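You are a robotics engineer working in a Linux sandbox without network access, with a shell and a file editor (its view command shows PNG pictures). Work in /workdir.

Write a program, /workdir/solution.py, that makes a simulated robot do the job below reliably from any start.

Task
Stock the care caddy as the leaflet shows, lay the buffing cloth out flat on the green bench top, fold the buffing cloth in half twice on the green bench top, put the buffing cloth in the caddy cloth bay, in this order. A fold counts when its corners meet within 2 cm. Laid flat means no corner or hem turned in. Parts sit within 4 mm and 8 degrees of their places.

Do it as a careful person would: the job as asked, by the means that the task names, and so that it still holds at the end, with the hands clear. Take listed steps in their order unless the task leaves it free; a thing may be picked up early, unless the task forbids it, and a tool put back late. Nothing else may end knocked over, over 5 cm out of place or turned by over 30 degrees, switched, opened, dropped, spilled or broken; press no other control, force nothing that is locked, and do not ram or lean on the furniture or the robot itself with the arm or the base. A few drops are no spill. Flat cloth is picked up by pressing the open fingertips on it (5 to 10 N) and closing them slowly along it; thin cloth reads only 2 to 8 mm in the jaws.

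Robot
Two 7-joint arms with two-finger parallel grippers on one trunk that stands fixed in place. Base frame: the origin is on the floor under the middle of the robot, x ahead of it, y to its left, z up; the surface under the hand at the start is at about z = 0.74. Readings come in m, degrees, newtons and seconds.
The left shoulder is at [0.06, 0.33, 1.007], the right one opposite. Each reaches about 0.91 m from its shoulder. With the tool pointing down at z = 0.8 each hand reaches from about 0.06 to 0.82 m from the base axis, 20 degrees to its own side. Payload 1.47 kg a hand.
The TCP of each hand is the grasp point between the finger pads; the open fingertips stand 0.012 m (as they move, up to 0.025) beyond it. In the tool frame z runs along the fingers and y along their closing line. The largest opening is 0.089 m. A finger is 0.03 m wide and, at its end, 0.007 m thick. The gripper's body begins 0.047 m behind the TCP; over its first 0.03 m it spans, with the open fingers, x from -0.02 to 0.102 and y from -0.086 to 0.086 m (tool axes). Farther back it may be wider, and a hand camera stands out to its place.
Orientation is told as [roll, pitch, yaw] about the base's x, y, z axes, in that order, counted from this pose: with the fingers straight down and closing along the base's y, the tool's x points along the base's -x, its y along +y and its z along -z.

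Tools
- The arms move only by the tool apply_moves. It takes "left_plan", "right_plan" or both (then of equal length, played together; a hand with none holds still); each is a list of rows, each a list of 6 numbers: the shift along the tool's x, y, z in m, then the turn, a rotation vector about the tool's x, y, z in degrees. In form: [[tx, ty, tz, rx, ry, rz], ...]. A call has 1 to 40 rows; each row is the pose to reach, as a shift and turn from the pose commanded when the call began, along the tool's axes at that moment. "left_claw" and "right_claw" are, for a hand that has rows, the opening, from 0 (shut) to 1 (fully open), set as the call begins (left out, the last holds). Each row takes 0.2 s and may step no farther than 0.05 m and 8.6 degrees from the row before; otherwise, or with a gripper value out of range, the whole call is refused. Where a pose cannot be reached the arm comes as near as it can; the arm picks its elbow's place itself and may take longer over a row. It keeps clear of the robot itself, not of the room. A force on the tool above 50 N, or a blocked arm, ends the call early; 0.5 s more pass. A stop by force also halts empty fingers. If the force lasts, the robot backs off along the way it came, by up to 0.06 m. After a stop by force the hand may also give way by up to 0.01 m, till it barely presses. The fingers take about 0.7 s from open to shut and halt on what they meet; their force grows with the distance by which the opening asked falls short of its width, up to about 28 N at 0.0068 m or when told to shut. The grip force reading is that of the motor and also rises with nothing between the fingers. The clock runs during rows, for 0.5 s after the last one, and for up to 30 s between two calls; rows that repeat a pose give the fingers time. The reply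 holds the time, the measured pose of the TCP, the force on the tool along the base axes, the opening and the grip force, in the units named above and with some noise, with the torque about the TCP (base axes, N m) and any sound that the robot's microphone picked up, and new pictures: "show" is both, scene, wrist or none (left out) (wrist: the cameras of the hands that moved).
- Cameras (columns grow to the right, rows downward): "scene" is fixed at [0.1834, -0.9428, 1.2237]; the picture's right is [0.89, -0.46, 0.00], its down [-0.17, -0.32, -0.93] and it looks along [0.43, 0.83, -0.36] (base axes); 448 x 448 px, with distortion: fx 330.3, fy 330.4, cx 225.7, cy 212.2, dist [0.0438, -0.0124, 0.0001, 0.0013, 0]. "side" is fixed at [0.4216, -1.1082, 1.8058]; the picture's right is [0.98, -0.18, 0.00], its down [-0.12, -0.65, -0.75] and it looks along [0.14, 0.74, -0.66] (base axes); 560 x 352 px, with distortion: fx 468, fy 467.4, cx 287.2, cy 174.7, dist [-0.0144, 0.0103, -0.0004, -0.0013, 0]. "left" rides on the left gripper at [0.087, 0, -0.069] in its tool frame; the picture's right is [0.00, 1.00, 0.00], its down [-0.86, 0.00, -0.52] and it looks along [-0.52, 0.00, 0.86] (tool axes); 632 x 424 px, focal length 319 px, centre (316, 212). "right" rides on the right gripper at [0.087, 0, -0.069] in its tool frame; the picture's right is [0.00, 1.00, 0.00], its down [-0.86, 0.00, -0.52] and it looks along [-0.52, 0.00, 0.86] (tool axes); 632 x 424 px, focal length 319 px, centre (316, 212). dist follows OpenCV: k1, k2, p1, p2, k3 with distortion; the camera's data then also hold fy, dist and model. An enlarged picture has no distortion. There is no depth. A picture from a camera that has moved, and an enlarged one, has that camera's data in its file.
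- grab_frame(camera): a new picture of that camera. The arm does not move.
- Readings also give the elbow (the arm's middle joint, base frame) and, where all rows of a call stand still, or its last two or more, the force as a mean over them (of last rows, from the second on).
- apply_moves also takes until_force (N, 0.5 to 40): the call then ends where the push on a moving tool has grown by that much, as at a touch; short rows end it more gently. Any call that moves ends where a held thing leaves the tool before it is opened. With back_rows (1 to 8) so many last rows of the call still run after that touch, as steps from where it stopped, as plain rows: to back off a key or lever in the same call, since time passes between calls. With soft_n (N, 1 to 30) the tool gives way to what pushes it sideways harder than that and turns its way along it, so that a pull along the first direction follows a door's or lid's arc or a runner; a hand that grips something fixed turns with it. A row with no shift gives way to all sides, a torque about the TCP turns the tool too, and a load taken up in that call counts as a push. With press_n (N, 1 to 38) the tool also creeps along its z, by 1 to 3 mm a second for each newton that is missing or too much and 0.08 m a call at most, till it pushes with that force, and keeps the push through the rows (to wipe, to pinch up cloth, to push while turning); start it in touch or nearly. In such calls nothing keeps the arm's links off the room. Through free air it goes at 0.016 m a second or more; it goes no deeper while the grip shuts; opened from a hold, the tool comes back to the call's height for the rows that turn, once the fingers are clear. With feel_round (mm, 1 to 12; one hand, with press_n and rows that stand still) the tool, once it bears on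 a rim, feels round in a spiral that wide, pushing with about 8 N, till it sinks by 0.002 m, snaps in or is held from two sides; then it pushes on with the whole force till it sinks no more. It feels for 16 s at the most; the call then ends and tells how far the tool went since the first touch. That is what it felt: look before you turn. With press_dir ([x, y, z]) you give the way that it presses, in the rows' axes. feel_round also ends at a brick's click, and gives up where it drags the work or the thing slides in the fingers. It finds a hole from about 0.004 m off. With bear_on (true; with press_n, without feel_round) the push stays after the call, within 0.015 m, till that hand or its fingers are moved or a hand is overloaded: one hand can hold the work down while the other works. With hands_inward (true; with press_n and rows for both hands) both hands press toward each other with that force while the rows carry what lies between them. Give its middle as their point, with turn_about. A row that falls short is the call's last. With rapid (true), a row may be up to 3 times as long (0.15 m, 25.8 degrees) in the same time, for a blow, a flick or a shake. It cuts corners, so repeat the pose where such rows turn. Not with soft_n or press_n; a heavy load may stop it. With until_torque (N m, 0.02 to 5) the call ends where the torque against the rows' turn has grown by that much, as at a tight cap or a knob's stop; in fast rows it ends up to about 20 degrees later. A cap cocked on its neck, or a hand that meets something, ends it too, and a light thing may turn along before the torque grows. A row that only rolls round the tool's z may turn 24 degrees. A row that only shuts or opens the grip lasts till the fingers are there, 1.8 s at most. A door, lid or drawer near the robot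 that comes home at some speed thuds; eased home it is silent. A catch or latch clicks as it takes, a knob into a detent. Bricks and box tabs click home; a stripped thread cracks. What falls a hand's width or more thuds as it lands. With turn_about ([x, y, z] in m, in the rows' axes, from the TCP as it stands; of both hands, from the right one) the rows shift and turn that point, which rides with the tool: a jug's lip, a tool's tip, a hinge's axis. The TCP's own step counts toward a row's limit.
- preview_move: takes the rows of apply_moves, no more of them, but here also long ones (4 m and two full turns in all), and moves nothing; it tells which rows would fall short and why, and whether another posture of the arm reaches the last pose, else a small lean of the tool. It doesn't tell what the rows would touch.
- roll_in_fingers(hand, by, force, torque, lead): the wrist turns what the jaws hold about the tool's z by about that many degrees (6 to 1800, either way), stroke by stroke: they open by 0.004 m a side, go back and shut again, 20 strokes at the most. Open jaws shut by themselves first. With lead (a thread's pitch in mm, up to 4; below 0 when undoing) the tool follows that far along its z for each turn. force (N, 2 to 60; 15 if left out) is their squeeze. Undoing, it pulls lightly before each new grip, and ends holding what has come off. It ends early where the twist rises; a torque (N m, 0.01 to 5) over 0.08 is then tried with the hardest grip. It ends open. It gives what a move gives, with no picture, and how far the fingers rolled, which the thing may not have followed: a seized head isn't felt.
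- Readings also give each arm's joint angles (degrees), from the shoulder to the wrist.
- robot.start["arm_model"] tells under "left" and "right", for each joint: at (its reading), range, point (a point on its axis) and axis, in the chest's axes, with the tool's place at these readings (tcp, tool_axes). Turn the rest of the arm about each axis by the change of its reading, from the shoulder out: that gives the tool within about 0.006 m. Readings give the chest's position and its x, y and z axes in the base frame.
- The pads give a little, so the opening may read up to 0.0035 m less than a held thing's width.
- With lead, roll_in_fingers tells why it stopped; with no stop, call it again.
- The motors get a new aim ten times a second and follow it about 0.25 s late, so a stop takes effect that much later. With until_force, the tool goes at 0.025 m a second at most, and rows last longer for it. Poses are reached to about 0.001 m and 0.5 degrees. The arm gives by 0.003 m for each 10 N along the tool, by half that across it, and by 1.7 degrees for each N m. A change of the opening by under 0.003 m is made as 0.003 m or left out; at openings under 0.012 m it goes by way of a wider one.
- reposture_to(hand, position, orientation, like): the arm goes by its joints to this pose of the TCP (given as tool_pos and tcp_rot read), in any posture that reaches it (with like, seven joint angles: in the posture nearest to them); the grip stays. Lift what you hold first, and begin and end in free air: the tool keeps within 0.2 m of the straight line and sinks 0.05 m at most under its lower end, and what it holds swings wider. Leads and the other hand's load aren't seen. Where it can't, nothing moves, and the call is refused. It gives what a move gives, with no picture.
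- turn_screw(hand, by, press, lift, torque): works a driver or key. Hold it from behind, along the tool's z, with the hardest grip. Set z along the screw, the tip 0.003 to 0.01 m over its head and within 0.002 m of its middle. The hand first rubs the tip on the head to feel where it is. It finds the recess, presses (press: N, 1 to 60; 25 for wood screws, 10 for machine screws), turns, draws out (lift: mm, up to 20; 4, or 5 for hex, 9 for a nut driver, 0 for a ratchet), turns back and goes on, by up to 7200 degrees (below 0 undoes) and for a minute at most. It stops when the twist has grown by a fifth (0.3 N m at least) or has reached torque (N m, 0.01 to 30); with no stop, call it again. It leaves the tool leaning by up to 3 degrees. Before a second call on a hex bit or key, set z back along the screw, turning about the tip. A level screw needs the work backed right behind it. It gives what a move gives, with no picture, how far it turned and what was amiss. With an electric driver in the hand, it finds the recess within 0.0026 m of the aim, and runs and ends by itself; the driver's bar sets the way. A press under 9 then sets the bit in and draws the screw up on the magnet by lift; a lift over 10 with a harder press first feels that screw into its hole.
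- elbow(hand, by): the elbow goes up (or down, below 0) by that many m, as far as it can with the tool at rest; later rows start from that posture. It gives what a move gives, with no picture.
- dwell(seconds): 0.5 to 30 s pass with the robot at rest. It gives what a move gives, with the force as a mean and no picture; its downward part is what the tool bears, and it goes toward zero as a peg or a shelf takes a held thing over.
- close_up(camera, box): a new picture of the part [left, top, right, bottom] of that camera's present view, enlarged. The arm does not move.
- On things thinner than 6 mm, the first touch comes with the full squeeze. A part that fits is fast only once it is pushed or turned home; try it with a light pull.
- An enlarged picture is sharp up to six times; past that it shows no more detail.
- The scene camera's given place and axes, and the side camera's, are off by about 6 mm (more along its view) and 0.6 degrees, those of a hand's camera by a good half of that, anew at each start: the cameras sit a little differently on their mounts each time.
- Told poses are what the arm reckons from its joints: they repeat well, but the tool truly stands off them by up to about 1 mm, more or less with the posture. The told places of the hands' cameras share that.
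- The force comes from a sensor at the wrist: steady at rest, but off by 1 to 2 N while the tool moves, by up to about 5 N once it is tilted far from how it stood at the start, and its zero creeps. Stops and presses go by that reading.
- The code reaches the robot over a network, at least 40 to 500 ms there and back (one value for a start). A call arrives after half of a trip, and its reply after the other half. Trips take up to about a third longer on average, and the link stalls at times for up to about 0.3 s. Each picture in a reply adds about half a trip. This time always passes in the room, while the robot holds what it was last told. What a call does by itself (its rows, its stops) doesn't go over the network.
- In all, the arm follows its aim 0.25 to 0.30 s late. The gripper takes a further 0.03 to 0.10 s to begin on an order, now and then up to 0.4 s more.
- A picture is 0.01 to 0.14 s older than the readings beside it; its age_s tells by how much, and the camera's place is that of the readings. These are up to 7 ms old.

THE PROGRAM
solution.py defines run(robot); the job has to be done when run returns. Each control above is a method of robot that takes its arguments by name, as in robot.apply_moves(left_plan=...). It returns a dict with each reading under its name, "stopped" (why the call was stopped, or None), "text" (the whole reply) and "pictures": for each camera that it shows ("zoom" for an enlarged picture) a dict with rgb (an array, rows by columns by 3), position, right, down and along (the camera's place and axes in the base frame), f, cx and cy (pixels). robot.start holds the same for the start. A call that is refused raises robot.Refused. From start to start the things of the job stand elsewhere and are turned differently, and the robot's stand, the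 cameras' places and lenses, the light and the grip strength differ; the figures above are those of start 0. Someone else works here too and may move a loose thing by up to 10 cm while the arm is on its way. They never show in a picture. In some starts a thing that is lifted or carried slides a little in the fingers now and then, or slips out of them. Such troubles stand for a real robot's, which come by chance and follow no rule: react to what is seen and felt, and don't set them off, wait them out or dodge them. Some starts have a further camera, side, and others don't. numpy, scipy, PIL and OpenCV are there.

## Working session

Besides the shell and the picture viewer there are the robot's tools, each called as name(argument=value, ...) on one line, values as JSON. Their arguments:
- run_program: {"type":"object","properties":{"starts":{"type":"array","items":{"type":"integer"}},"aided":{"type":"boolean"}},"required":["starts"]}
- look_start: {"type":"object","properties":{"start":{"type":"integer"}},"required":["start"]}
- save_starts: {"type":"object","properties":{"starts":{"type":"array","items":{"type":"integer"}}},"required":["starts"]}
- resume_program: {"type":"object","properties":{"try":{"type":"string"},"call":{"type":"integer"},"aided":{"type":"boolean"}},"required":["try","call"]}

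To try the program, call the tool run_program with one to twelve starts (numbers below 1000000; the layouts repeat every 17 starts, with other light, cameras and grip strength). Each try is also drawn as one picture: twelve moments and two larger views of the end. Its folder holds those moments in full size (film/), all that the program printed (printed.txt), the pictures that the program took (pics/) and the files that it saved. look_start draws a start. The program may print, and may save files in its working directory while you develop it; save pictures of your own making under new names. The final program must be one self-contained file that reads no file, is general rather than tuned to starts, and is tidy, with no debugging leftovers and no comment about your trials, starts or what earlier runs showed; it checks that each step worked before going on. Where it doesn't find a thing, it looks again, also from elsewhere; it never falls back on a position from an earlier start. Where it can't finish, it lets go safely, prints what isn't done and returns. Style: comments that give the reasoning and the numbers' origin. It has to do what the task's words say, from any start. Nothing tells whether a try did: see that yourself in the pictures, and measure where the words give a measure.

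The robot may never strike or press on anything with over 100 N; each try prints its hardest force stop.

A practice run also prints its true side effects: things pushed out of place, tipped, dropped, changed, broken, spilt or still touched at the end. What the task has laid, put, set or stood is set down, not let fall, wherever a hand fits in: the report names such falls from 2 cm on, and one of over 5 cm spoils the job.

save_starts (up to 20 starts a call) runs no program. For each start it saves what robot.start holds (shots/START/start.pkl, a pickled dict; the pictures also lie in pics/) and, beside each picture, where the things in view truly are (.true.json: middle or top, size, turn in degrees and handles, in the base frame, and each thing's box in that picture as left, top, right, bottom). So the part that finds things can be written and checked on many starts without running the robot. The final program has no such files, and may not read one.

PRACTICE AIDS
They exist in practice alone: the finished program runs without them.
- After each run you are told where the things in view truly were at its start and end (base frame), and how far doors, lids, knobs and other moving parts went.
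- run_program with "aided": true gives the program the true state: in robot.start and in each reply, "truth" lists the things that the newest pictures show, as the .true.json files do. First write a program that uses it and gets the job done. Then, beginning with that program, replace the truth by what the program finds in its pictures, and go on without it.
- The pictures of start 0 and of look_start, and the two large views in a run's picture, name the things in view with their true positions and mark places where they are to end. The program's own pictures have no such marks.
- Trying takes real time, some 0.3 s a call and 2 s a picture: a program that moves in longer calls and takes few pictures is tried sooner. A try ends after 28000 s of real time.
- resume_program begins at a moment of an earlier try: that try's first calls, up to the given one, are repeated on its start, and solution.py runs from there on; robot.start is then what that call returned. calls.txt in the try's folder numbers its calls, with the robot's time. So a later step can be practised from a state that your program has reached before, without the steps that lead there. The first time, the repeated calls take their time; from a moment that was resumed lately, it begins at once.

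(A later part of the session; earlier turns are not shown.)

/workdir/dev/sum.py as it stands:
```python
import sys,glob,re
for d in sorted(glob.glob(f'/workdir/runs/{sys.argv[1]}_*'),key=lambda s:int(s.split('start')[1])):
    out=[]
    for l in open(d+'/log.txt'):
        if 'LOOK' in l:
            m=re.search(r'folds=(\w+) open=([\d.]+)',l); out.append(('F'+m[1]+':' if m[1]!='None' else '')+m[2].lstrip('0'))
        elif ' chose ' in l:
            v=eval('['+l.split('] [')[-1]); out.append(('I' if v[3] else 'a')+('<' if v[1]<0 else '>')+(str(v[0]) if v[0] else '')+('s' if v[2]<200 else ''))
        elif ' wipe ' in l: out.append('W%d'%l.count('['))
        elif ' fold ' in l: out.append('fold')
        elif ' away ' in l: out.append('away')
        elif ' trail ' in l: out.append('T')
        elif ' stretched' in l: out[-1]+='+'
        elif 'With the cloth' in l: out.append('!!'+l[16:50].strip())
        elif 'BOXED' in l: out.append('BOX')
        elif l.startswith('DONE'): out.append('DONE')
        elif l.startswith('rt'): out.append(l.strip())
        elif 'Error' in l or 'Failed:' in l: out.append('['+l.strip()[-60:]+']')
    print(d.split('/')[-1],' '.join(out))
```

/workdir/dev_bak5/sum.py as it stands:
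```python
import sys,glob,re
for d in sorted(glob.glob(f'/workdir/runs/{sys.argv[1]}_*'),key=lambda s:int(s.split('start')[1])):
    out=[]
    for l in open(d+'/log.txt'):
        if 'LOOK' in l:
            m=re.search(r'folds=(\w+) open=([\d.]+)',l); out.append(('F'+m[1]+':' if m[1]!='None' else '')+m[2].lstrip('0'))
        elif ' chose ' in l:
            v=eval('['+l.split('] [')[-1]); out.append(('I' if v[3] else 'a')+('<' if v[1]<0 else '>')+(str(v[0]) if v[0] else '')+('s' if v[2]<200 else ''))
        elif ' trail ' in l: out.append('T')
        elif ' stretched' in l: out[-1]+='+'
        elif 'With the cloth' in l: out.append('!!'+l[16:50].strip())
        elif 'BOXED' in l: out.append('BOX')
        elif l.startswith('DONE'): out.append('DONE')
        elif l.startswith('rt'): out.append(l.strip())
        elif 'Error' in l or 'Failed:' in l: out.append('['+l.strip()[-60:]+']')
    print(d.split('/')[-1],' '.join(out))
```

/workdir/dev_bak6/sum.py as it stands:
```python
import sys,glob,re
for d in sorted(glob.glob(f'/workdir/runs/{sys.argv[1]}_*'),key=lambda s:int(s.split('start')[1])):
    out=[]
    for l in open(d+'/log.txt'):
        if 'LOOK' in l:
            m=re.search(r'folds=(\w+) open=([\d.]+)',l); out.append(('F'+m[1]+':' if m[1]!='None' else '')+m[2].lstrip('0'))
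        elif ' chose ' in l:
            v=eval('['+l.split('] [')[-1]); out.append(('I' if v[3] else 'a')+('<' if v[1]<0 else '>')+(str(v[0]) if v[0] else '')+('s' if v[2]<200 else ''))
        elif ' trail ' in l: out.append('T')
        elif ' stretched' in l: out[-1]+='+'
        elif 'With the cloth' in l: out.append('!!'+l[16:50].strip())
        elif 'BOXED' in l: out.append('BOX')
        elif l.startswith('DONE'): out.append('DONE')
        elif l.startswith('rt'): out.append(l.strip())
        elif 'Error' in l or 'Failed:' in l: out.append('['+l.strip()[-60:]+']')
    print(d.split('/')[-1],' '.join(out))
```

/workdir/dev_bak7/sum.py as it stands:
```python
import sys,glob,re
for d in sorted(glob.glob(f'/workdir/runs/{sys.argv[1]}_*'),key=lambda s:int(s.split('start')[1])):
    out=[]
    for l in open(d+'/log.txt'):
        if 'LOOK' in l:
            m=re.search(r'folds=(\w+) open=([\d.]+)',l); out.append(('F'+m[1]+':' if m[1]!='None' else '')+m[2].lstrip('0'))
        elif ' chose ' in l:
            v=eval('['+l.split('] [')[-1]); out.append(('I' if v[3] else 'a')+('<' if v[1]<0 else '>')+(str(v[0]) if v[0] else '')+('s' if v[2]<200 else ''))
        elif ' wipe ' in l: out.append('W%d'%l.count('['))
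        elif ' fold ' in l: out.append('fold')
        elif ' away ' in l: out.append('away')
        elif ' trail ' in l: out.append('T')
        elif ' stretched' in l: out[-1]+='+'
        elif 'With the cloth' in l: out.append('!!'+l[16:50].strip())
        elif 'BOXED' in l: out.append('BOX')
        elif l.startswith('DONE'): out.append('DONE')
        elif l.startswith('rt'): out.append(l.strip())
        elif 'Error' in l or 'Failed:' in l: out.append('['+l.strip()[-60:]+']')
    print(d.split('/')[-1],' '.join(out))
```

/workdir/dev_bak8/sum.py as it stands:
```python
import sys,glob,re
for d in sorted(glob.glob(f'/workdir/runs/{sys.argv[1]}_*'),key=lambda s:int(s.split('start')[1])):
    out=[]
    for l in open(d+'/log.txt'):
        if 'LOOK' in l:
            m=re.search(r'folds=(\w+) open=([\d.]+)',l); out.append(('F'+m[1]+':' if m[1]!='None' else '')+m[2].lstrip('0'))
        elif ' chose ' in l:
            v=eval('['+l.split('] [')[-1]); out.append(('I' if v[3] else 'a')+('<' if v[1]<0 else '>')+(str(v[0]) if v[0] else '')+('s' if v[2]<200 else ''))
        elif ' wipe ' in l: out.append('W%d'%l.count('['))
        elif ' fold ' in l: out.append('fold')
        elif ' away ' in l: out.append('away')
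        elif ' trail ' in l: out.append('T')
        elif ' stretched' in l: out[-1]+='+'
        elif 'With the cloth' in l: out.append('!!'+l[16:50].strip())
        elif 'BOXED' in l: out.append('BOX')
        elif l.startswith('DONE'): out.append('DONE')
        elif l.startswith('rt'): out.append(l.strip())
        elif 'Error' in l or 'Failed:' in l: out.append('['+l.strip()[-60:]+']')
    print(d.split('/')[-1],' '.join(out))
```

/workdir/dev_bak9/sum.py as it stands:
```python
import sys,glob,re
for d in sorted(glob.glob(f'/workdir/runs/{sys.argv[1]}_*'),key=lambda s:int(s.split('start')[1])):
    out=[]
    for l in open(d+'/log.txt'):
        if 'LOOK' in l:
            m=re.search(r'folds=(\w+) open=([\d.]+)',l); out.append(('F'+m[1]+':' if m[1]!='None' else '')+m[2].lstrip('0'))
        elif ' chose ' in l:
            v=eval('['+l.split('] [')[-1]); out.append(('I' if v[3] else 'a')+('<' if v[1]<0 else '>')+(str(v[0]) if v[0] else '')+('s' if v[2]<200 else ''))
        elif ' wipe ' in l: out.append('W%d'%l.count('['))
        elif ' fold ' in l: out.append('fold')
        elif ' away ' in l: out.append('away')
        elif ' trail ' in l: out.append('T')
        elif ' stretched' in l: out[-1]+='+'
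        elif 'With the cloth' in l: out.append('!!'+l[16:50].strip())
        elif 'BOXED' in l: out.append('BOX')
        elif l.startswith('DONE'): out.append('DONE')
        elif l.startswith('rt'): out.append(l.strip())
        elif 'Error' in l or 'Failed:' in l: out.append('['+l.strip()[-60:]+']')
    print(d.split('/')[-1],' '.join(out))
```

run_program(starts=[17,18,19,20,21,22,23,24,25,26,27,28], aided=true)

```text
start 17: the program ran to its end; ended at 904 s after 496 calls; force stops 0; side effects: none; picture: runs/083_start17/film.png
truly, at the start (base frame, m): guitar polish bottle middle [0.393, -0.368, 0.796], turned -91.0 degrees; lemon oil bottle middle [0.301, -0.284, 0.789], turned 161.0 degrees; fret paste tin middle [0.343, -0.108, 0.753], turned 46.0 degrees; string cleaner stick middle [0.376, -0.268, 0.78], turned 46.0 degrees; fret eraser middle [0.445, 0.059, 0.754], turned -123.0 degrees; dusting brush middle [0.466, -0.008, 0.79], turned -83.0 degrees; buffing cloth middle [0.529, 0.203, 0.759], its own corners [[0.486, 0.209, 0.741], [0.553, 0.142, 0.741], [0.571, 0.15, 0.801], [0.548, 0.329, 0.742]], 25% lying open; green bench top top [0.677, 0.035, 0.74], turned 90.0 degrees; caddy cloth bay top [0.532, -0.136, 0.746], turned 90.0 degrees; care caddy middle [0.532, -0.202, 0.757], turned -90.0 degrees
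truly, at the end (base frame, m): guitar polish bottle middle [0.599, -0.333, 0.804], turned -92.0 degrees; lemon oil bottle middle [0.599, -0.264, 0.797], turned -161.0 degrees; fret paste tin middle [0.531, -0.332, 0.775], turned 146.0 degrees; string cleaner stick middle [0.536, -0.265, 0.788], turned 45.0 degrees; fret eraser middle [0.467, -0.33, 0.774], turned -90.0 degrees; dusting brush middle [0.474, -0.263, 0.798], turned -84.0 degrees; buffing cloth middle [0.519, 0.162, 0.742], its own corners [[0.425, 0.014, 0.741], [0.643, 0.031, 0.762], [0.661, 0.309, 0.743], [0.401, 0.292, 0.747]], 91% lying open; green bench top top [0.677, 0.035, 0.74], turned 90.0 degrees; caddy cloth bay top [0.534, -0.139, 0.746], turned 90.0 degrees; care caddy middle [0.533, -0.205, 0.757], turned -90.0 degrees

start 18: the program ran to its end; ended at 928 s after 505 calls; force stops 0; side effects: none; picture: runs/083_start18/film.png
truly, at the start (base frame, m): guitar polish bottle middle [0.472, -0.277, 0.796], turned -102.0 degrees; lemon oil bottle middle [0.44, -0.167, 0.789], turned 165.0 degrees; fret paste tin middle [0.452, 0.079, 0.753], turned -10.0 degrees; string cleaner stick middle [0.455, -0.377, 0.78], turned -75.0 degrees; fret eraser middle [0.649, 0.032, 0.754], turned 3.0 degrees; dusting brush middle [0.504, -0.018, 0.79], turned -80.0 degrees; buffing cloth middle [0.573, 0.195, 0.76], its own corners [[0.522, 0.193, 0.741], [0.558, 0.101, 0.741], [0.502, 0.182, 0.759], [0.661, 0.281, 0.741]], 21% lying open; green bench top top [0.777, 0.035, 0.74], turned 90.0 degrees; caddy cloth bay top [0.632, -0.136, 0.746], turned 90.0 degrees; care caddy middle [0.632, -0.202, 0.757], turned -90.0 degrees
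truly, at the end (base frame, m): guitar polish bottle middle [0.699, -0.329, 0.804], turned -102.0 degrees; lemon oil bottle middle [0.699, -0.261, 0.797], turned -135.0 degrees; fret paste tin middle [0.632, -0.329, 0.775], turned 69.0 degrees; string cleaner stick middle [0.636, -0.261, 0.788], turned -65.0 degrees; fret eraser middle [0.565, -0.327, 0.774], turned 90.0 degrees; dusting brush middle [0.572, -0.259, 0.798], turned -120.0 degrees; buffing cloth middle [0.47, 0.142, 0.747], its own corners [[0.528, 0.003, 0.746], [0.53, 0.291, 0.743], [0.524, 0.265, 0.741], [0.427, -0.01, 0.741]], 46% lying open; green bench top top [0.777, 0.035, 0.74], turned 90.0 degrees; caddy cloth bay top [0.632, -0.136, 0.746], turned 90.0 degrees; care caddy middle [0.632, -0.202, 0.757], turned -90.0 degrees

start 19: the program ran to its end; ended at 483 s after 260 calls; force stops 0; side effects: none; picture: runs/083_start19/film.png
truly, at the start (base frame, m): guitar polish bottle middle [0.354, -0.129, 0.796], turned 0.0 degrees; lemon oil bottle middle [0.486, 0.029, 0.789], turned -49.0 degrees; fret paste tin middle [0.429, -0.204, 0.753], turned -172.0 degrees; string cleaner stick middle [0.405, -0.314, 0.78], turned -56.0 degrees; fret eraser middle [0.359, 0.0, 0.754], turned -66.0 degrees; dusting brush middle [0.546, 0.051, 0.79], turned -124.0 degrees; buffing cloth middle [0.515, 0.221, 0.758], its own corners [[0.478, 0.229, 0.741], [0.504, 0.122, 0.741], [0.451, 0.195, 0.745], [0.596, 0.329, 0.741]], 23% lying open; green bench top top [0.727, 0.035, 0.74], turned 90.0 degrees; caddy cloth bay top [0.582, -0.136, 0.746], turned 90.0 degrees; care caddy middle [0.582, -0.202, 0.757], turned -90.0 degrees
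truly, at the end (base frame, m): guitar polish bottle middle [0.648, -0.33, 0.804], turned 0.0 degrees; lemon oil bottle middle [0.649, -0.261, 0.797], turned 11.0 degrees; fret paste tin middle [0.582, -0.331, 0.775], turned 98.0 degrees; string cleaner stick middle [0.586, -0.262, 0.788], turned -56.0 degrees; fret eraser middle [0.515, -0.329, 0.774], turned -90.0 degrees; dusting brush middle [0.522, -0.261, 0.798], turned -164.0 degrees; buffing cloth middle [0.58, -0.138, 0.752], its own corners [[0.516, -0.064, 0.757], [0.517, -0.076, 0.759], [0.516, -0.062, 0.747], [0.517, -0.061, 0.757]], 24% lying open; green bench top top [0.727, 0.035, 0.74], turned 90.0 degrees; caddy cloth bay top [0.582, -0.136, 0.746], turned 90.0 degrees; care caddy middle [0.582, -0.202, 0.757], turned -90.0 degrees

start 20: the program ran to its end; ended at 968 s after 516 calls; force stops 0; side effects: none; picture: runs/083_start20/film.png
truly, at the start (base frame, m): guitar polish bottle middle [0.301, -0.248, 0.796], turned -48.0 degrees; lemon oil bottle middle [0.368, -0.177, 0.789], turned 104.0 degrees; fret paste tin middle [0.392, 0.165, 0.753], turned 108.0 degrees; string cleaner stick middle [0.344, -0.328, 0.78], turned 72.0 degrees; fret eraser middle [0.383, -0.397, 0.754], turned -46.0 degrees; dusting brush middle [0.424, 0.021, 0.79], turned -87.0 degrees; buffing cloth middle [0.555, 0.188, 0.762], its own corners [[0.511, 0.191, 0.741], [0.57, 0.113, 0.741], [0.512, 0.174, 0.767], [0.63, 0.291, 0.741]], 23% lying open; green bench top top [0.677, 0.035, 0.74], turned 90.0 degrees; caddy cloth bay top [0.532, -0.136, 0.746], turned 90.0 degrees; care caddy middle [0.532, -0.202, 0.757], turned -90.0 degrees
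truly, at the end (base frame, m): guitar polish bottle middle [0.599, -0.33, 0.804], turned -48.0 degrees; lemon oil bottle middle [0.599, -0.261, 0.797], turned 164.0 degrees; fret paste tin middle [0.532, -0.33, 0.775], turned 18.0 degrees; string cleaner stick middle [0.536, -0.262, 0.788], turned 72.0 degrees; fret eraser middle [0.467, -0.328, 0.774], turned -90.0 degrees; dusting brush middle [0.473, -0.26, 0.798], turned -47.0 degrees; buffing cloth middle [0.54, 0.141, 0.745], its own corners [[0.686, 0.265, 0.741], [0.613, -0.004, 0.75], [0.383, 0.012, 0.741], [0.445, 0.291, 0.754]], 79% lying open; green bench top top [0.677, 0.035, 0.74], turned 90.0 degrees; caddy cloth bay top [0.532, -0.136, 0.746], turned 90.0 degrees; care caddy middle [0.532, -0.202, 0.757], turned -90.0 degrees

start 21: the program ran to its end; ended at 914 s after 522 calls; force stops 0; side effects: none; picture: runs/083_start21/film.png
truly, at the start (base frame, m): guitar polish bottle middle [0.384, -0.277, 0.796], turned -124.0 degrees; lemon oil bottle middle [0.405, 0.113, 0.789], turned 51.0 degrees; fret paste tin middle [0.38, -0.13, 0.753], turned 21.0 degrees; string cleaner stick middle [0.313, -0.243, 0.78], turned 66.0 degrees; fret eraser middle [0.343, -0.404, 0.754], turned 131.0 degrees; dusting brush middle [0.406, 0.041, 0.79], turned -118.0 degrees; buffing cloth middle [0.571, 0.201, 0.761], its own corners [[0.522, 0.175, 0.741], [0.596, 0.086, 0.741], [0.515, 0.154, 0.75], [0.576, 0.353, 0.741]], 25% lying open; green bench top top [0.677, 0.035, 0.74], turned 90.0 degrees; caddy cloth bay top [0.532, -0.136, 0.746], turned 90.0 degrees; care caddy middle [0.532, -0.202, 0.757], turned -90.0 degrees
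truly, at the end (base frame, m): guitar polish bottle middle [0.599, -0.33, 0.804], turned -124.0 degrees; lemon oil bottle middle [0.598, -0.262, 0.797], turned 10.0 degrees; fret paste tin middle [0.532, -0.329, 0.775], turned -129.0 degrees; string cleaner stick middle [0.536, -0.262, 0.788], turned 66.0 degrees; fret eraser middle [0.465, -0.329, 0.774], turned 90.0 degrees; dusting brush middle [0.472, -0.261, 0.798], turned -79.0 degrees; buffing cloth middle [0.507, 0.141, 0.744], its own corners [[0.572, 0.291, 0.741], [0.55, 0.011, 0.741], [0.566, -0.007, 0.741], [0.56, 0.273, 0.766]], 50% lying open; green bench top top [0.677, 0.035, 0.74], turned 90.0 degrees; caddy cloth bay top [0.532, -0.136, 0.746], turned 90.0 degrees; care caddy middle [0.532, -0.202, 0.757], turned -90.0 degrees

start 22: the program ran to its end; ended at 926 s after 503 calls; force stops 0; side effects: none; picture: runs/083_start22/film.png
truly, at the start (base frame, m): guitar polish bottle middle [0.313, -0.271, 0.796], turned -43.0 degrees; lemon oil bottle middle [0.381, -0.307, 0.789], turned 110.0 degrees; fret paste tin middle [0.362, -0.105, 0.753], turned -145.0 degrees; string cleaner stick middle [0.324, -0.195, 0.78], turned -144.0 degrees; fret eraser middle [0.461, 0.058, 0.754], turned -138.0 degrees; dusting brush middle [0.373, -0.033, 0.79], turned -64.0 degrees; buffing cloth middle [0.484, 0.199, 0.76], its own corners [[0.437, 0.175, 0.741], [0.488, 0.11, 0.741], [0.421, 0.15, 0.763], [0.538, 0.288, 0.744]], 21% lying open; green bench top top [0.677, 0.085, 0.74], turned 90.0 degrees; caddy cloth bay top [0.532, -0.086, 0.746], turned 90.0 degrees; care caddy middle [0.532, -0.152, 0.757], turned -90.0 degrees
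truly, at the end (base frame, m): guitar polish bottle middle [0.599, -0.28, 0.804], turned -42.0 degrees; lemon oil bottle middle [0.599, -0.212, 0.797], turned 172.0 degrees; fret paste tin middle [0.531, -0.28, 0.775], turned -54.0 degrees; string cleaner stick middle [0.536, -0.212, 0.788], turned -139.0 degrees; fret eraser middle [0.466, -0.278, 0.774], turned -90.0 degrees; dusting brush middle [0.472, -0.21, 0.798], turned -94.0 degrees; buffing cloth middle [0.5, 0.222, 0.756], its own corners [[0.458, 0.205, 0.741], [0.461, 0.355, 0.761], [0.439, 0.135, 0.749], [0.589, 0.131, 0.765]], 26% lying open; green bench top top [0.677, 0.085, 0.74], turned 90.0 degrees; caddy cloth bay top [0.532, -0.086, 0.746], turned 90.0 degrees; care caddy middle [0.532, -0.152, 0.757], turned -90.0 degrees

start 23: the program ran to its end; ended at 969 s after 482 calls; force stops 0; side effects: pressed on wallx+ with the arm or base; picture: runs/083_start23/film.png
truly, at the start (base frame, m): guitar polish bottle middle [0.486, -0.211, 0.796], turned 155.0 degrees; lemon oil bottle middle [0.388, -0.197, 0.789], turned -110.0 degrees; fret paste tin middle [0.47, 0.036, 0.753], turned -4.0 degrees; string cleaner stick middle [0.407, -0.281, 0.78], turned -27.0 degrees; fret eraser middle [0.487, -0.328, 0.754], turned -35.0 degrees; dusting brush middle [0.525, -0.002, 0.79], turned -73.0 degrees; buffing cloth middle [0.646, 0.211, 0.762], its own corners [[0.598, 0.225, 0.741], [0.647, 0.131, 0.741], [0.604, 0.218, 0.754], [0.716, 0.342, 0.741]], 21% lying open; green bench top top [0.777, 0.035, 0.74], turned 90.0 degrees; caddy cloth bay top [0.632, -0.136, 0.746], turned 90.0 degrees; care caddy middle [0.632, -0.202, 0.757], turned -90.0 degrees
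truly, at the end (base frame, m): guitar polish bottle middle [0.699, -0.33, 0.804], turned 156.0 degrees; lemon oil bottle middle [0.698, -0.262, 0.797], turned -50.0 degrees; fret paste tin middle [0.631, -0.331, 0.775], turned 73.0 degrees; string cleaner stick middle [0.636, -0.263, 0.788], turned -117.0 degrees; fret eraser middle [0.565, -0.328, 0.774], turned -90.0 degrees; dusting brush middle [0.572, -0.261, 0.798], turned -113.0 degrees; buffing cloth middle [0.605, 0.166, 0.742], its own corners [[0.462, 0.306, 0.752], [0.702, 0.29, 0.763], [0.702, 0.032, 0.752], [0.467, 0.015, 0.743]], 90% lying open; green bench top top [0.777, 0.035, 0.74], turned 90.0 degrees; caddy cloth bay top [0.632, -0.136, 0.746], turned 90.0 degrees; care caddy middle [0.632, -0.202, 0.757], turned -90.0 degrees

start 24: the program ran to its end; ended at 951 s after 511 calls; force stops 0; side effects: none; picture: runs/083_start24/film.png
truly, at the start (base frame, m): guitar polish bottle middle [0.365, -0.163, 0.796], turned -120.0 degrees; lemon oil bottle middle [0.333, -0.273, 0.789], turned 77.0 degrees; fret paste tin middle [0.32, 0.146, 0.753], turned -50.0 degrees; string cleaner stick middle [0.285, -0.28, 0.78], turned -107.0 degrees; fret eraser middle [0.343, -0.029, 0.754], turned 161.0 degrees; dusting brush middle [0.341, 0.026, 0.79], turned -79.0 degrees; buffing cloth middle [0.458, 0.246, 0.763], its own corners [[0.408, 0.25, 0.741], [0.428, 0.142, 0.741], [0.392, 0.236, 0.796], [0.547, 0.356, 0.741]], 23% lying open; green bench top top [0.677, 0.135, 0.74], turned 90.0 degrees; caddy cloth bay top [0.532, -0.036, 0.746], turned 90.0 degrees; care caddy middle [0.532, -0.102, 0.757], turned -90.0 degrees; care kit leaflet middle [0.841, -0.05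, 0.873], turned -89.0 degrees
truly, at the end (base frame, m): guitar polish bottle middle [0.599, -0.23, 0.804], turned -120.0 degrees; lemon oil bottle middle [0.599, -0.162, 0.797], turned 137.0 degrees; fret paste tin middle [0.533, -0.229, 0.775], turned 91.0 degrees; string cleaner stick middle [0.536, -0.161, 0.788], turned 173.0 degrees; fret eraser middle [0.466, -0.227, 0.774], turned 90.0 degrees; dusting brush middle [0.472, -0.16, 0.798], turned -79.0 degrees; buffing cloth middle [0.521, -0.034, 0.752], its own corners [[0.452, 0.038, 0.747], [0.449, 0.034, 0.755], [0.464, 0.034, 0.755], [0.45, 0.033, 0.747]], 25% lying open; green bench top top [0.677, 0.135, 0.74], turned 90.0 degrees; caddy cloth bay top [0.532, -0.036, 0.746], turned 90.0 degrees; care caddy middle [0.532, -0.102, 0.757], turned -90.0 degrees; preamp valve middle [0.631, -0.56, 0.786], turned -90.0 degrees

start 25: the program ran to its end; ended at 1122 s after 538 calls; force stops 0; side effects: none; picture: runs/083_start25/film.png
truly, at the start (base frame, m): guitar polish bottle middle [0.425, -0.294, 0.796], turned 102.0 degrees; lemon oil bottle middle [0.397, -0.032, 0.789], turned 66.0 degrees; fret paste tin middle [0.39, -0.108, 0.753], turned -176.0 degrees; string cleaner stick middle [0.447, -0.206, 0.78], turned 14.0 degrees; fret eraser middle [0.354, -0.169, 0.754], turned 158.0 degrees; dusting brush middle [0.397, 0.1, 0.79], turned -61.0 degrees; buffing cloth middle [0.532, 0.272, 0.762], its own corners [[0.487, 0.279, 0.741], [0.52, 0.2, 0.741], [0.488, 0.265, 0.787], [0.623, 0.382, 0.742]], 22% lying open; green bench top top [0.727, 0.085, 0.74], turned 90.0 degrees; caddy cloth bay top [0.582, -0.086, 0.746], turned 90.0 degrees; care caddy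 middle [0.582, -0.152, 0.757], turned -90.0 degrees; care kit leaflet middle [0.813, -0.124, 0.873], turned -94.0 degrees
truly, at the end (base frame, m): guitar polish bottle middle [0.649, -0.279, 0.804], turned 102.0 degrees; lemon oil bottle middle [0.649, -0.212, 0.797], turned 126.0 degrees; fret paste tin middle [0.582, -0.28, 0.775], turned -96.0 degrees; string cleaner stick middle [0.586, -0.212, 0.788], turned 14.0 degrees; fret eraser middle [0.516, -0.279, 0.774], turned 90.0 degrees; dusting brush middle [0.522, -0.209, 0.798], turned -31.0 degrees; buffing cloth middle [0.615, 0.157, 0.751], its own corners [[0.655, 0.146, 0.743], [0.474, 0.135, 0.747], [0.656, 0.013, 0.785], [0.701, 0.213, 0.746]], 40% lying open; green bench top top [0.727, 0.085, 0.74], turned 90.0 degrees; caddy cloth bay top [0.582, -0.086, 0.746], turned 90.0 degrees; care caddy middle [0.582, -0.152, 0.757], turned -90.0 degrees

start 26: the program ran to its end; ended at 969 s after 510 calls; force stops 0; side effects: none; picture: runs/083_start26/film.png
truly, at the start (base frame, m): guitar polish bottle middle [0.325, -0.235, 0.796], turned -103.0 degrees; lemon oil bottle middle [0.396, -0.085, 0.789], turned 178.0 degrees; fret paste tin middle [0.41, 0.039, 0.753], turned -81.0 degrees; string cleaner stick middle [0.389, -0.379, 0.78], turned -171.0 degrees; fret eraser middle [0.394, -0.261, 0.754], turned 81.0 degrees; dusting brush middle [0.327, -0.048, 0.79], turned -78.0 degrees; buffing cloth middle [0.554, 0.154, 0.763], its own corners [[0.513, 0.161, 0.741], [0.555, 0.057, 0.741], [0.507, 0.154, 0.775], [0.632, 0.267, 0.742]], 22% lying open; green bench top top [0.677, 0.035, 0.74], turned 90.0 degrees; caddy cloth bay top [0.532, -0.136, 0.746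], turned 90.0 degrees; care caddy middle [0.532, -0.202, 0.757], turned -90.0 degrees; care kit leaflet middle [0.805, -0.159, 0.873], turned -84.0 degrees
truly, at the end (base frame, m): guitar polish bottle middle [0.598, -0.329, 0.804], turned -104.0 degrees; lemon oil bottle middle [0.598, -0.262, 0.797], turned -123.0 degrees; fret paste tin middle [0.532, -0.331, 0.775], turned -2.0 degrees; string cleaner stick middle [0.536, -0.262, 0.788], turned -161.0 degrees; fret eraser middle [0.467, -0.328, 0.774], turned 89.0 degrees; dusting brush middle [0.471, -0.26, 0.798], turned -38.0 degrees; buffing cloth middle [0.507, 0.147, 0.744], its own corners [[0.572, 0.007, 0.747], [0.572, 0.0, 0.744], [0.571, 0.296, 0.741], [0.574, 0.27, 0.742]], 50% lying open; green bench top top [0.677, 0.035, 0.74], turned 90.0 degrees; caddy cloth bay top [0.532, -0.136, 0.746], turned 90.0 degrees; care caddy middle [0.532, -0.202, 0.757], turned -90.0 degrees

start 27: the program ran to its end; ended at 1079 s after 523 calls; force stops 0; side effects: none; picture: runs/083_start27/film.png
truly, at the start (base frame, m): guitar polish bottle middle [0.478, -0.105, 0.796], turned 101.0 degrees; lemon oil bottle middle [0.519, -0.294, 0.789], turned -167.0 degrees; fret paste tin middle [0.491, 0.04, 0.753], turned 52.0 degrees; string cleaner stick middle [0.526, -0.358, 0.78], turned -166.0 degrees; fret eraser middle [0.538, -0.179, 0.754], turned 72.0 degrees; dusting brush middle [0.545, -0.052, 0.79], turned -72.0 degrees; buffing cloth middle [0.668, 0.249, 0.762], its own corners [[0.618, 0.238, 0.741], [0.677, 0.16, 0.741], [0.611, 0.212, 0.769], [0.735, 0.334, 0.743]], 19% lying open; green bench top top [0.827, 0.035, 0.74], turned 90.0 degrees; caddy cloth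 bay top [0.682, -0.136, 0.746], turned 90.0 degrees; care caddy middle [0.682, -0.202, 0.757], turned -90.0 degrees
truly, at the end (base frame, m): guitar polish bottle middle [0.748, -0.329, 0.804], turned 101.0 degrees; lemon oil bottle middle [0.748, -0.263, 0.797], turned 153.0 degrees; fret paste tin middle [0.681, -0.33, 0.775], turned -77.0 degrees; string cleaner stick middle [0.686, -0.261, 0.788], turned -156.0 degrees; fret eraser middle [0.616, -0.327, 0.774], turned 90.0 degrees; dusting brush middle [0.623, -0.259, 0.798], turned -32.0 degrees; buffing cloth middle [0.758, 0.178, 0.748], its own corners [[0.799, 0.001, 0.748], [0.76, 0.255, 0.744], [0.621, 0.303, 0.75], [0.748, 0.241, 0.766]], 32% lying open; green bench top top [0.827, 0.035, 0.74], turned 90.0 degrees; caddy cloth bay top [0.682, -0.136, 0.746], turned 90.0 degrees; care caddy middle [0.682, -0.202, 0.757], turned -90.0 degrees

start 28: the program ran to its end; ended at 871 s after 398 calls; force stops 0; side effects: none; picture: runs/083_start28/film.png
truly, at the start (base frame, m): guitar polish bottle middle [0.443, -0.049, 0.796], turned -155.0 degrees; lemon oil bottle middle [0.441, -0.231, 0.789], turned -49.0 degrees; fret paste tin middle [0.618, 0.106, 0.753], turned 8.0 degrees; string cleaner stick middle [0.498, -0.102, 0.78], turned 164.0 degrees; fret eraser middle [0.412, 0.017, 0.754], turned -49.0 degrees; dusting brush middle [0.511, 0.123, 0.79], turned -92.0 degrees; buffing cloth middle [0.629, 0.312, 0.758], its own corners [[0.574, 0.296, 0.741], [0.619, 0.217, 0.741], [0.667, 0.203, 0.744], [0.677, 0.419, 0.742]], 27% lying open; green bench top top [0.777, 0.135, 0.74], turned 90.0 degrees; caddy cloth bay top [0.632, -0.036, 0.746], turned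 90.0 degrees; care caddy middle [0.632, -0.102, 0.757], turned -90.0 degrees
truly, at the end (base frame, m): guitar polish bottle middle [0.699, -0.23, 0.804], turned -155.0 degrees; lemon oil bottle middle [0.699, -0.161, 0.797], turned 11.0 degrees; fret paste tin middle [0.633, -0.23, 0.775], turned 87.0 degrees; string cleaner stick middle [0.635, -0.162, 0.788], turned 164.0 degrees; fret eraser middle [0.566, -0.227, 0.774], turned -90.0 degrees; dusting brush middle [0.573, -0.159, 0.798], turned -92.0 degrees; buffing cloth middle [0.625, -0.037, 0.752], its own corners [[0.555, 0.041, 0.748], [0.564, 0.027, 0.75], [0.576, 0.011, 0.776], [0.553, 0.038, 0.747]], 26% lying open; green bench top top [0.777, 0.135, 0.74], turned 90.0 degrees; caddy cloth bay top [0.632, -0.036, 0.746], turned 90.0 degrees; care caddy middle [0.632, -0.102, 0.757], turned -90.0 degrees
```

```bash
cd /workdir && python3 dev/sum.py 083
```

```text
083_start17 .26 a>+ .24 a>+ .24 T .35 a>+ .44 a>+ .83 W2 .85 W1 .92 W2 .94 W2 .93 W1 .87 a>+ .36 T .57 a>+ .66 a>+ .85 W2 .97 W1 .99 W1 .99 W1 .99 a>+ .81 W2 [<run_path>.Failed: the cloth is not folded and in its bay] rt 1416 903.9 []
083_start18 .21 a>s+ .37 a>45+ .67 a>+ .85 W2++ .99 W1 .99 a>+ .86 W2+++ .95 W1 .94 W1 .94 a<+ .86 W2 1.00 fold F1:.50 F1:.50 F2:.31 W1 F2:.28 W1 F2:.28 a>s+ .27 a>s+ .34 a>s+ .31 a<45+ [<run_path>.Failed: the cloth is not folded and in its bay] rt 1424 928.3 []
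083_start19 .24 a>+ .63 a>+ .84 W2 .96 W1 .99 fold F1:.51 F2:.25 away F2:.23 DONE rt 611 483.1 []
083_start20 .23 a>+ .23 a<90+ .46 a<90+ BOX .58 a>+ .56 a>45+ .80 W2 .88 W1 .98 fold F1:.51 F2:.25 !!neither hand has a clear way to th F2:.25 away F2:.23 T .35 a>+ .45 a>+ .39 a<45+ .44 T .45 a<+ .52 a>+ .38 a>+ .80 W2 [<run_path>.Failed: the cloth is not folded and in its bay] rt 1600 968.2 []
083_start21 .24 a>+ .23 a>90+ .26 T .41 a<+ .30 a>45s+ .30 T .37 a<+ .28 a>90+ .37 T .42 a>+ .59 a>+ .79 W2 .95 W2 .96 W1 .97 W1 .97 a<+ .86 W2 .96 W2 .98 fold F1:.51 [<run_path>.Failed: the cloth is not folded and in its bay] rt 1451 914.1 []
083_start22 .21 a>+ .22 a>90+ .40 a>+ .38 a>+ .64 a<+ .84 W1 .91 W1 .93 W2 .89 a<+ .90 W2 .99 fold F1:.49 F2:.31 W1 F2:.31 W1++++ F2:.31 a>+ .53 a>+ .40 a>+ .59 a<+ .51 a>+ .40 T [<run_path>.Failed: the cloth is not folded and in its bay] rt 1550 926.4 []
083_start23 .21 a>+ .25 a>45+ .57 a>45+ .71 a<+ .81 W2 .86 W1 .83 W1 .79 a<90+ BOX BOX BOX !!there is no clear way for the left BOX BOX BOX !!there is no clear way for the left .86 W2 .92 W2 .95 W1 .96 W1+++ .96 a<+ .81 W2 .90 W1 .90 W1 .88 a>+ .86 W2 [<run_path>.Failed: the cloth is not folded and in its bay] rt 1301 969.1 []
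083_start24 .24 a>+ .27 a>90+ .31 a>45+ .57 a>+ .81 W1 .94 W2+++ .94 W1 .95 W2+ .96 W1 .97 W1++ .97 a>+ .78 W2 .88 W1 .88 W1 .86 a<+ .85 W2 .98 fold F1:.51 F2:.26 away F2:.24 DONE rt 1502 950.9 []
083_start25 .21 a>+ .24 a>+ .48 a<+ .45 a<+ .50 T .35 a>+ .23 a>90+ .28 T .33 a>+ .36 a<45+ .68 a<45s+ .43 a>+ .34 T .36 a>+ .30 a>+ .28 T .20 a>+ .21 a>+ .21 T .33 a>+ [<run_path>.Failed: the cloth is not folded and in its bay] rt 2096 1122.0 []
083_start26 .22 a>+ .42 a>+ .47 a<+ .39 a>+ .47 T .48 a>+ .40 a>+ .57 a>+ .51 a<+ .55 T .54 a<+ .63 a<+ .82 W2 .91 W1 1.03 W1 1.03 W1 1.03 a<90+ .91 W2 1.00 fold F1:.50 [<run_path>.Failed: the cloth is not folded and in its bay] rt 1571 969.3 []
083_start27 .19 a>s+ .21 a<45+ .43 a>+ .31 a<45+ BOX BOX .38 T .27 a<45+ .36 a>s+ .26 a>90+ .32 T .30 a>s+ .26 a>s+ .25 T .38 a<+ .41 a<45+ .36 T .39 a>s+ .32 a>45+ .29 T .20 a<45+ .45 a>45+ [<run_path>.Failed: the cloth is not folded and in its bay] rt 2021 1079.5 []
083_start28 .27 a>s+ .25 a<s+ .36 a<s+ .27 a<s+ .22 T .46 a<s+ .65 a<+ .82 W2 .91 W2 .96 W1 .98 fold F1:.49 F2:.25 away F2:.24 DONE rt 1299 871.1 []
```

```bash
cd /workdir && N=245 TOP=1 python3 dev/story.py 083/17 083/21 && grep -v -e '^ *in:' -e held -e 'up=' -e carry -e seat runs/083_start17/log.txt | cut -c1-200 | head -90
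```

```text
40
   WIDE 2 left [ 43. -10. -27. 110.  -5.  79. -12.] [-35. -13.  44. 110.   9.  80. -24.] [0.48, 0.2255, 1.07]
   WIDE 3 left [-32. -12.  41. 110.   9.  80. -24.] [ 117.   25. -117.  109.   23.   84.  -35.] [0.48, 0.2255, 1.07]
cad [ 531.  -201.7    0.1] 0.1 [] 0.2900000000000008 0.478
CLOTH 115
#119 t=182 LOOK folds=None open=0.26 whole=True sides [223, 141, 192, 114] stray 27 mid [537, 221] truth [[486, 209, 741], [553, 142, 741], [571, 150, 801], [548, 329, 742]] 0.25 0.801 apart 
#119 t=182 chose [521, 344, 742] [503, 110, 742] [273, 405, 211] [0, 1, 250, 0]
#127 t=200 shut r[529, 148, 753] yaw98 ln10 sw-1 F[-0.6, 0.3, 3.5] w7.7 l[542, 298, 746] yaw265 ln10 sw-32 F[-0.4, -0.3, 2.7] w4.1
#129 t=207 stretched l[330, 231, 1021] yaw270 ln20 sw-44 F[-0.3, -1.0, -0.2] w4.1 r[329, 42, 1021] yaw90 ln20 sw1 F[-0.6, 1.0, 1.3] w6.8
#131 t=213 laid r[580, 41, 760] yaw90 ln10 sw1 F[0.2, 0.3, 3.6] w6.8 l[581, 226, 758] yaw270 ln10 sw-33 F[-0.4, -0.7, 0.1] w4.1
#143 t=230 LOOK folds=None open=0.24 whole=True sides [78, 273, 89, 271] stray 25 mid [653, 130] truth [[616, 107, 741], [684, -4, 751], [682, 55, 741], [649, 251, 741]] 0.24 0.787 apart 
#143 t=230 chose [632, 277, 742] [633, -2, 742] [753, 47, 525] [0, 1, 250, 0]
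#150 t=246 shut r[656, 69, 753] yaw90 ln10 sw0 F[-0.5, 1.0, 3.6] w9.5 l[648, 225, 746] yaw246 ln10 sw-43 F[-0.2, 0.0, 2.7] w7.1
#152 t=252 stretched l[330, 213, 1021] yaw270 ln20 sw-49 F[-0.7, -1.4, -0.1] w6.8 r[330, 41, 1020] yaw90 ln20 sw2 F[-0.4, 1.5, 1.4] w9.2
#154 t=257 laid r[579, 41, 760] yaw90 ln10 sw-2 F[-0.3, 0.3, 1.1] w9.2 l[581, 209, 759] yaw270 ln10 sw-44 F[-0.2, -0.2, 0.4] w6.8
#163 t=271 LOOK folds=None open=0.24 whole=True sides [95, 305, 74, 263] stray 22 mid [658, 70] truth [[645, 34, 751], [686, -53, 748], [624, 59, 741], [651, 206, 753]] 0.23 0.8 apart 
#164 t=275 trail [635, 190, 740]
#170 t=286 shut l[635, 189, 747] yaw180 ln0 sw-47 F[0.4, 0.5, 3.1] w5.3
#171 t=293 laid l[476, 291, 754] yaw180 ln0 sw-32 F[-0.1, 0.0, 0.1] w4.8
#179 t=304 LOOK folds=None open=0.35 whole=True sides [305, 104, 238, 175] stray 30 mid [486, 201] truth [[417, 155, 741], [476, 42, 741], [481, 205, 741], [496, 347, 746]] 0.35 0.789 apart 
#179 t=304 chose [446, 358, 742] [474, 42, 742] [11, 651, 62] [0, 1, 250, 0]
#187 t=325 shut r[484, 77, 742] yaw305 ln0 sw-1 F[0.6, 0.0, 2.9] w2.7 l[481, 313, 744] yaw275 ln0 sw-42 F[-0.1, -0.4, 2.5] w3.6
#189 t=332 stretched l[329, 313, 1016] yaw270 ln0 sw-56 F[0.0, -1.4, -0.1] w3.6 r[331, 30, 1017] yaw270 ln0 sw0 F[0.2, 1.2, 0.4] w3.2
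#191 t=337 laid r[579, 30, 756] yaw270 ln0 sw1 F[0.5, 0.8, 0.6] w3.2 l[580, 310, 756] yaw270 ln0 sw-38 F[-0.2, -1.1, 0.4] w3.6
#202 t=353 LOOK folds=None open=0.44 whole=True sides [308, 278, 203, 160] stray 26 mid [551, 197] truth [[424, 220, 741], [582, 27, 745], [484, 252, 741], [650, 340, 748]] 0.44 0.775 apart 
#202 t=353 chose [423, 222, 742] [581, 25, 742] [644, 488, 671] [0, 1, 250, 0]
#210 t=378 shut r[564, 99, 746] yaw117 ln10 sw-0 F[-0.1, 0.3, 3.0] w9.5 l[465, 214, 747] yaw298 ln10 sw-42 F[0.1, -0.5, 3.1] w6.0
#212 t=384 stretched l[329, 225, 1021] yaw270 ln20 sw-42 F[-0.6, -0.9, 0.1] w2.7 r[332, 41, 1022] yaw90 ln20 sw0 F[-0.2, 1.0, 1.4] w6.0
#214 t=389 laid r[579, 41, 758] yaw90 ln10 sw0 F[0.2, 0.9, 1.2] w6.0 l[580, 220, 759] yaw270 ln10 sw-35 F[-0.1, -0.3, 0.9] w2.7
#224 t=406 LOOK folds=None open=0.83 whole=True sides [284, 239, 286, 263] stray 15 mid [489, 113] truth [[607, 247, 755], [544, 9, 747], [361, -26, 741], [378, 257, 747]] 0.82 0.771 apart 
#224 t=406 wipe [418, 217, 89] [537, 38, -35]
#242 t=431 LOOK folds=None open=0.85 whole=True sides [290, 253, 274, 270] stray 7 mid [503, 109] truth [[613, 236, 751], [591, -34, 761], [370, -30, 741], [386, 256, 749]] 0.84 0.767 apart 
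#242 t=431 wipe [566, 19, -27]
#256 t=450 LOOK folds=None open=0.92 whole=True sides [287, 290, 255, 298] stray 8 mid [537, 100] truth [[700, 210, 741], [652, -12, 761], [385, -33, 741], [415, 251, 749]] 0.9 0.771 apart 
#256 t=450 wipe [438, 214, 88] [480, 3, 172]
#273 t=476 LOOK folds=None open=0.94 whole=True sides [297, 291, 259, 296] stray 12 mid [537, 104] truth [[702, 214, 741], [652, -13, 766], [382, -27, 741], [419, 262, 750]] 0.93 0.77 apart 
#273 t=476 wipe [461, 230, 82] [506, 39, -44]
#291 t=501 LOOK folds=None open=0.93 whole=True sides [297, 282, 267, 295] stray 10 mid [541, 106] truth [[703, 218, 741], [653, -11, 762], [389, -25, 741], [418, 262, 749]] 0.92 0.768 apart 
#291 t=501 wipe [635, 19, -56]
#307 t=523 LOOK folds=None open=0.87 whole=False sides [280, 288, 232, 292] stray 36 mid [570, 87] truth [[736, 183, 741], [683, -75, 772], [412, -29, 741], [456, 243, 749]] 0.87 0.772 apart 
#307 t=523 chose [451, 244, 742] [411, -30, 742] [829, 894, 962] [0, 1, 250, 0]
#315 t=543 shut r[449, -6, 745] yaw262 ln10 sw-2 F[-0.5, 2.6, 6.9] w6.8 l[481, 225, 742] yaw254 ln1 sw-42 F[0.1, -0.1, 6.7] w2.4
#317 t=547 stretched l[330, 277, 1017] yaw270 ln0 sw-60 F[-0.1, 0.0, -0.1] w2.4 r[329, 30, 1016] yaw270 ln0 sw1 F[0.4, -0.2, 0.6] w0.0
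#319 t=552 laid r[580, 30, 756] yaw270 ln0 sw-1 F[0.3, -0.2, 0.8] w0.0 l[579, 277, 756] yaw270 ln0 sw-42 F[-0.1, 0.0, 0.4] w2.4
#328 t=566 LOOK folds=None open=0.36 whole=True sides [178, 155, 188, 287] stray 36 mid [490, 251] truth [[395, 332, 749], [508, 164, 745], [401, 306, 748], [624, 290, 749]] 0.36 0.79 apart 
#329 t=600 trail [593, 267, 740]
#335 t=611 shut l[593, 266, 743] yaw180 ln0 sw-42 F[-0.1, 0.0, 2.7] w8.3
#336 t=618 laid l[476, 292, 755] yaw180 ln0 sw-33 F[-0.3, 0.0, 0.3] w8.0
#346 t=632 LOOK folds=None open=0.57 whole=True sides [206, 323, 159, 308] stray 55 mid [485, 170] truth [[507, 191, 741], [498, -17, 746], [465, 205, 741], [512, 320, 741]] 0.55 0.794 apart 
#346 t=632 chose [376, 240, 742] [496, -19, 742] [126, 979, 400] [0, 1, 250, 0]
#355 t=652 shut r[509, 17, 742] yaw314 ln0 sw-1 F[0.3, -0.2, 2.9] w2.4 l[411, 243, 743] yaw294 ln0 sw-57 F[0.2, 0.0, 2.9] w2.4
#357 t=659 stretched l[331, 326, 1017] yaw270 ln0 sw-55 F[-0.1, -2.0, 0.2] w2.4 r[330, 32, 1017] yaw270 ln0 sw1 F[-0.1, 1.9, 0.5] w2.4
#359 t=663 laid r[580, 30, 756] yaw270 ln0 sw0 F[0.0, 1.6, 0.7] w2.4 l[580, 323, 756] yaw270 ln0 sw-38 F[-0.2, -1.6, 0.3] w2.4
#370 t=679 LOOK folds=None open=0.66 whole=True sides [283, 233, 306, 161] stray 17 mid [518, 200] truth [[402, 89, 749], [597, 26, 749], [498, 299, 742], [463, 356, 761]] 0.65 0.763 apart 
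#370 t=679 chose [461, 369, 742] [397, 90, 742] [474, 68, 747] [0, 1, 250, 0]
#377 t=699 shut r[431, 103, 742] yaw257 ln0 sw2 F[-0.2, -0.5, 7.7] w2.7 l[489, 347, 742] yaw249 ln0 sw-29 F[-0.2, 0.0, 7.0] w5.3
#379 t=704 stretched l[330, 303, 1016] yaw270 ln0 sw-57 F[-0.2, -1.7, 0.2] w2.4 r[331, 31, 1014] yaw270 ln0 sw0 F[0.0, 1.6, 0.5] w2.7
#381 t=709 laid r[580, 30, 757] yaw270 ln0 sw3 F[0.1, 0.2, 0.4] w2.7 l[581, 301, 756] yaw270 ln0 sw-39 F[0.0, 0.0, 0.5] w2.4
#391 t=724 LOOK folds=None open=0.85 whole=True sides [289, 254, 299, 246] stray 6 mid [480, 174] truth [[578, 17, 743], [348, 35, 745], [369, 324, 741], [588, 299, 753]] 0.85 0.754 apart 
#391 t=724 wipe [539, 294, -18] [548, 67, 2]
#408 t=751 LOOK folds=None open=0.97 whole=True sides [294, 293, 288, 288] stray 13 mid [507, 173] truth [[652, 31, 742], [360, 30, 745], [374, 321, 741], [640, 294, 741]] 0.96 0.755 apart 
#408 t=751 wipe [619, 116, -95]
#423 t=772 LOOK folds=None open=0.99 whole=True sides [292, 295, 297, 285] stray 13 mid [508, 173] truth [[652, 23, 741], [361, 31, 745], [374, 321, 741], [638, 298, 741]] 0.97 0.755 apart 
#424 t=777 wipe [616, 266, 4]
#441 t=803 LOOK folds=None open=0.99 whole=True sides [292, 293, 298, 290] stray 13 mid [509, 174] truth [[653, 24, 741], [361, 31, 745], [374, 321, 741], [642, 303, 741]] 0.98 0.75 apart 
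#442 t=808 wipe [382, 268, 73]
#458 t=829 LOOK folds=None open=0.99 whole=True sides [293, 294, 297, 288] stray 13 mid [509, 174] truth [[652, 24, 741], [360, 33, 745], [374, 323, 741], [642, 303, 741]] 0.98 0.75 apart 
#458 t=829 chose [372, 324, 742] [357, 31, 742] [640, 795, 998] [0, 1, 250, 0]
#466 t=849 shut r[392, 45, 742] yaw267 ln0 sw-1 F[-1.6, -0.7, 7.1] w2.4 l[405, 308, 742] yaw267 ln0 sw-39 F[0.2, 0.1, 5.4] w2.7
#468 t=854 stretched l[329, 302, 1015] yaw270 ln1 sw-59 F[-0.2, -1.8, 0.2] w2.7 r[328, 29, 1014] yaw270 ln0 sw1 F[-0.1, 1.5, 0.6] w2.4
#470 t=859 laid r[580, 30, 756] yaw270 ln0 sw-0 F[-0.3, -0.3, 0.8] w2.4 l[580, 300, 756] yaw270 ln0 sw-43 F[-0.1, -0.1, 0.3] w2.7
#479 t=873 LOOK folds=None open=0.81 whole=True sides [297, 237, 296, 235] stray 3 mid [493, 167] truth [[403, 19, 741], [584, 20, 752], [583, 312, 749], [381, 297, 747]] 0.79 0.754 apart 
#479 t=873 wipe [557, 269, 1] [561, 63, 0]
Traceback (most recent call last):
  File "solution.py", line 2510, in run
    Cloth(b).stow(); print('DONE')
    ~~~~~~~~~~~~~^^
  File "solution.py", line 2397, in stow
    raise Failed("the cloth is not folded and in its bay")
<run_path>.Failed: the cloth is not folded and in its bay

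rt 1416 903.9 []
```

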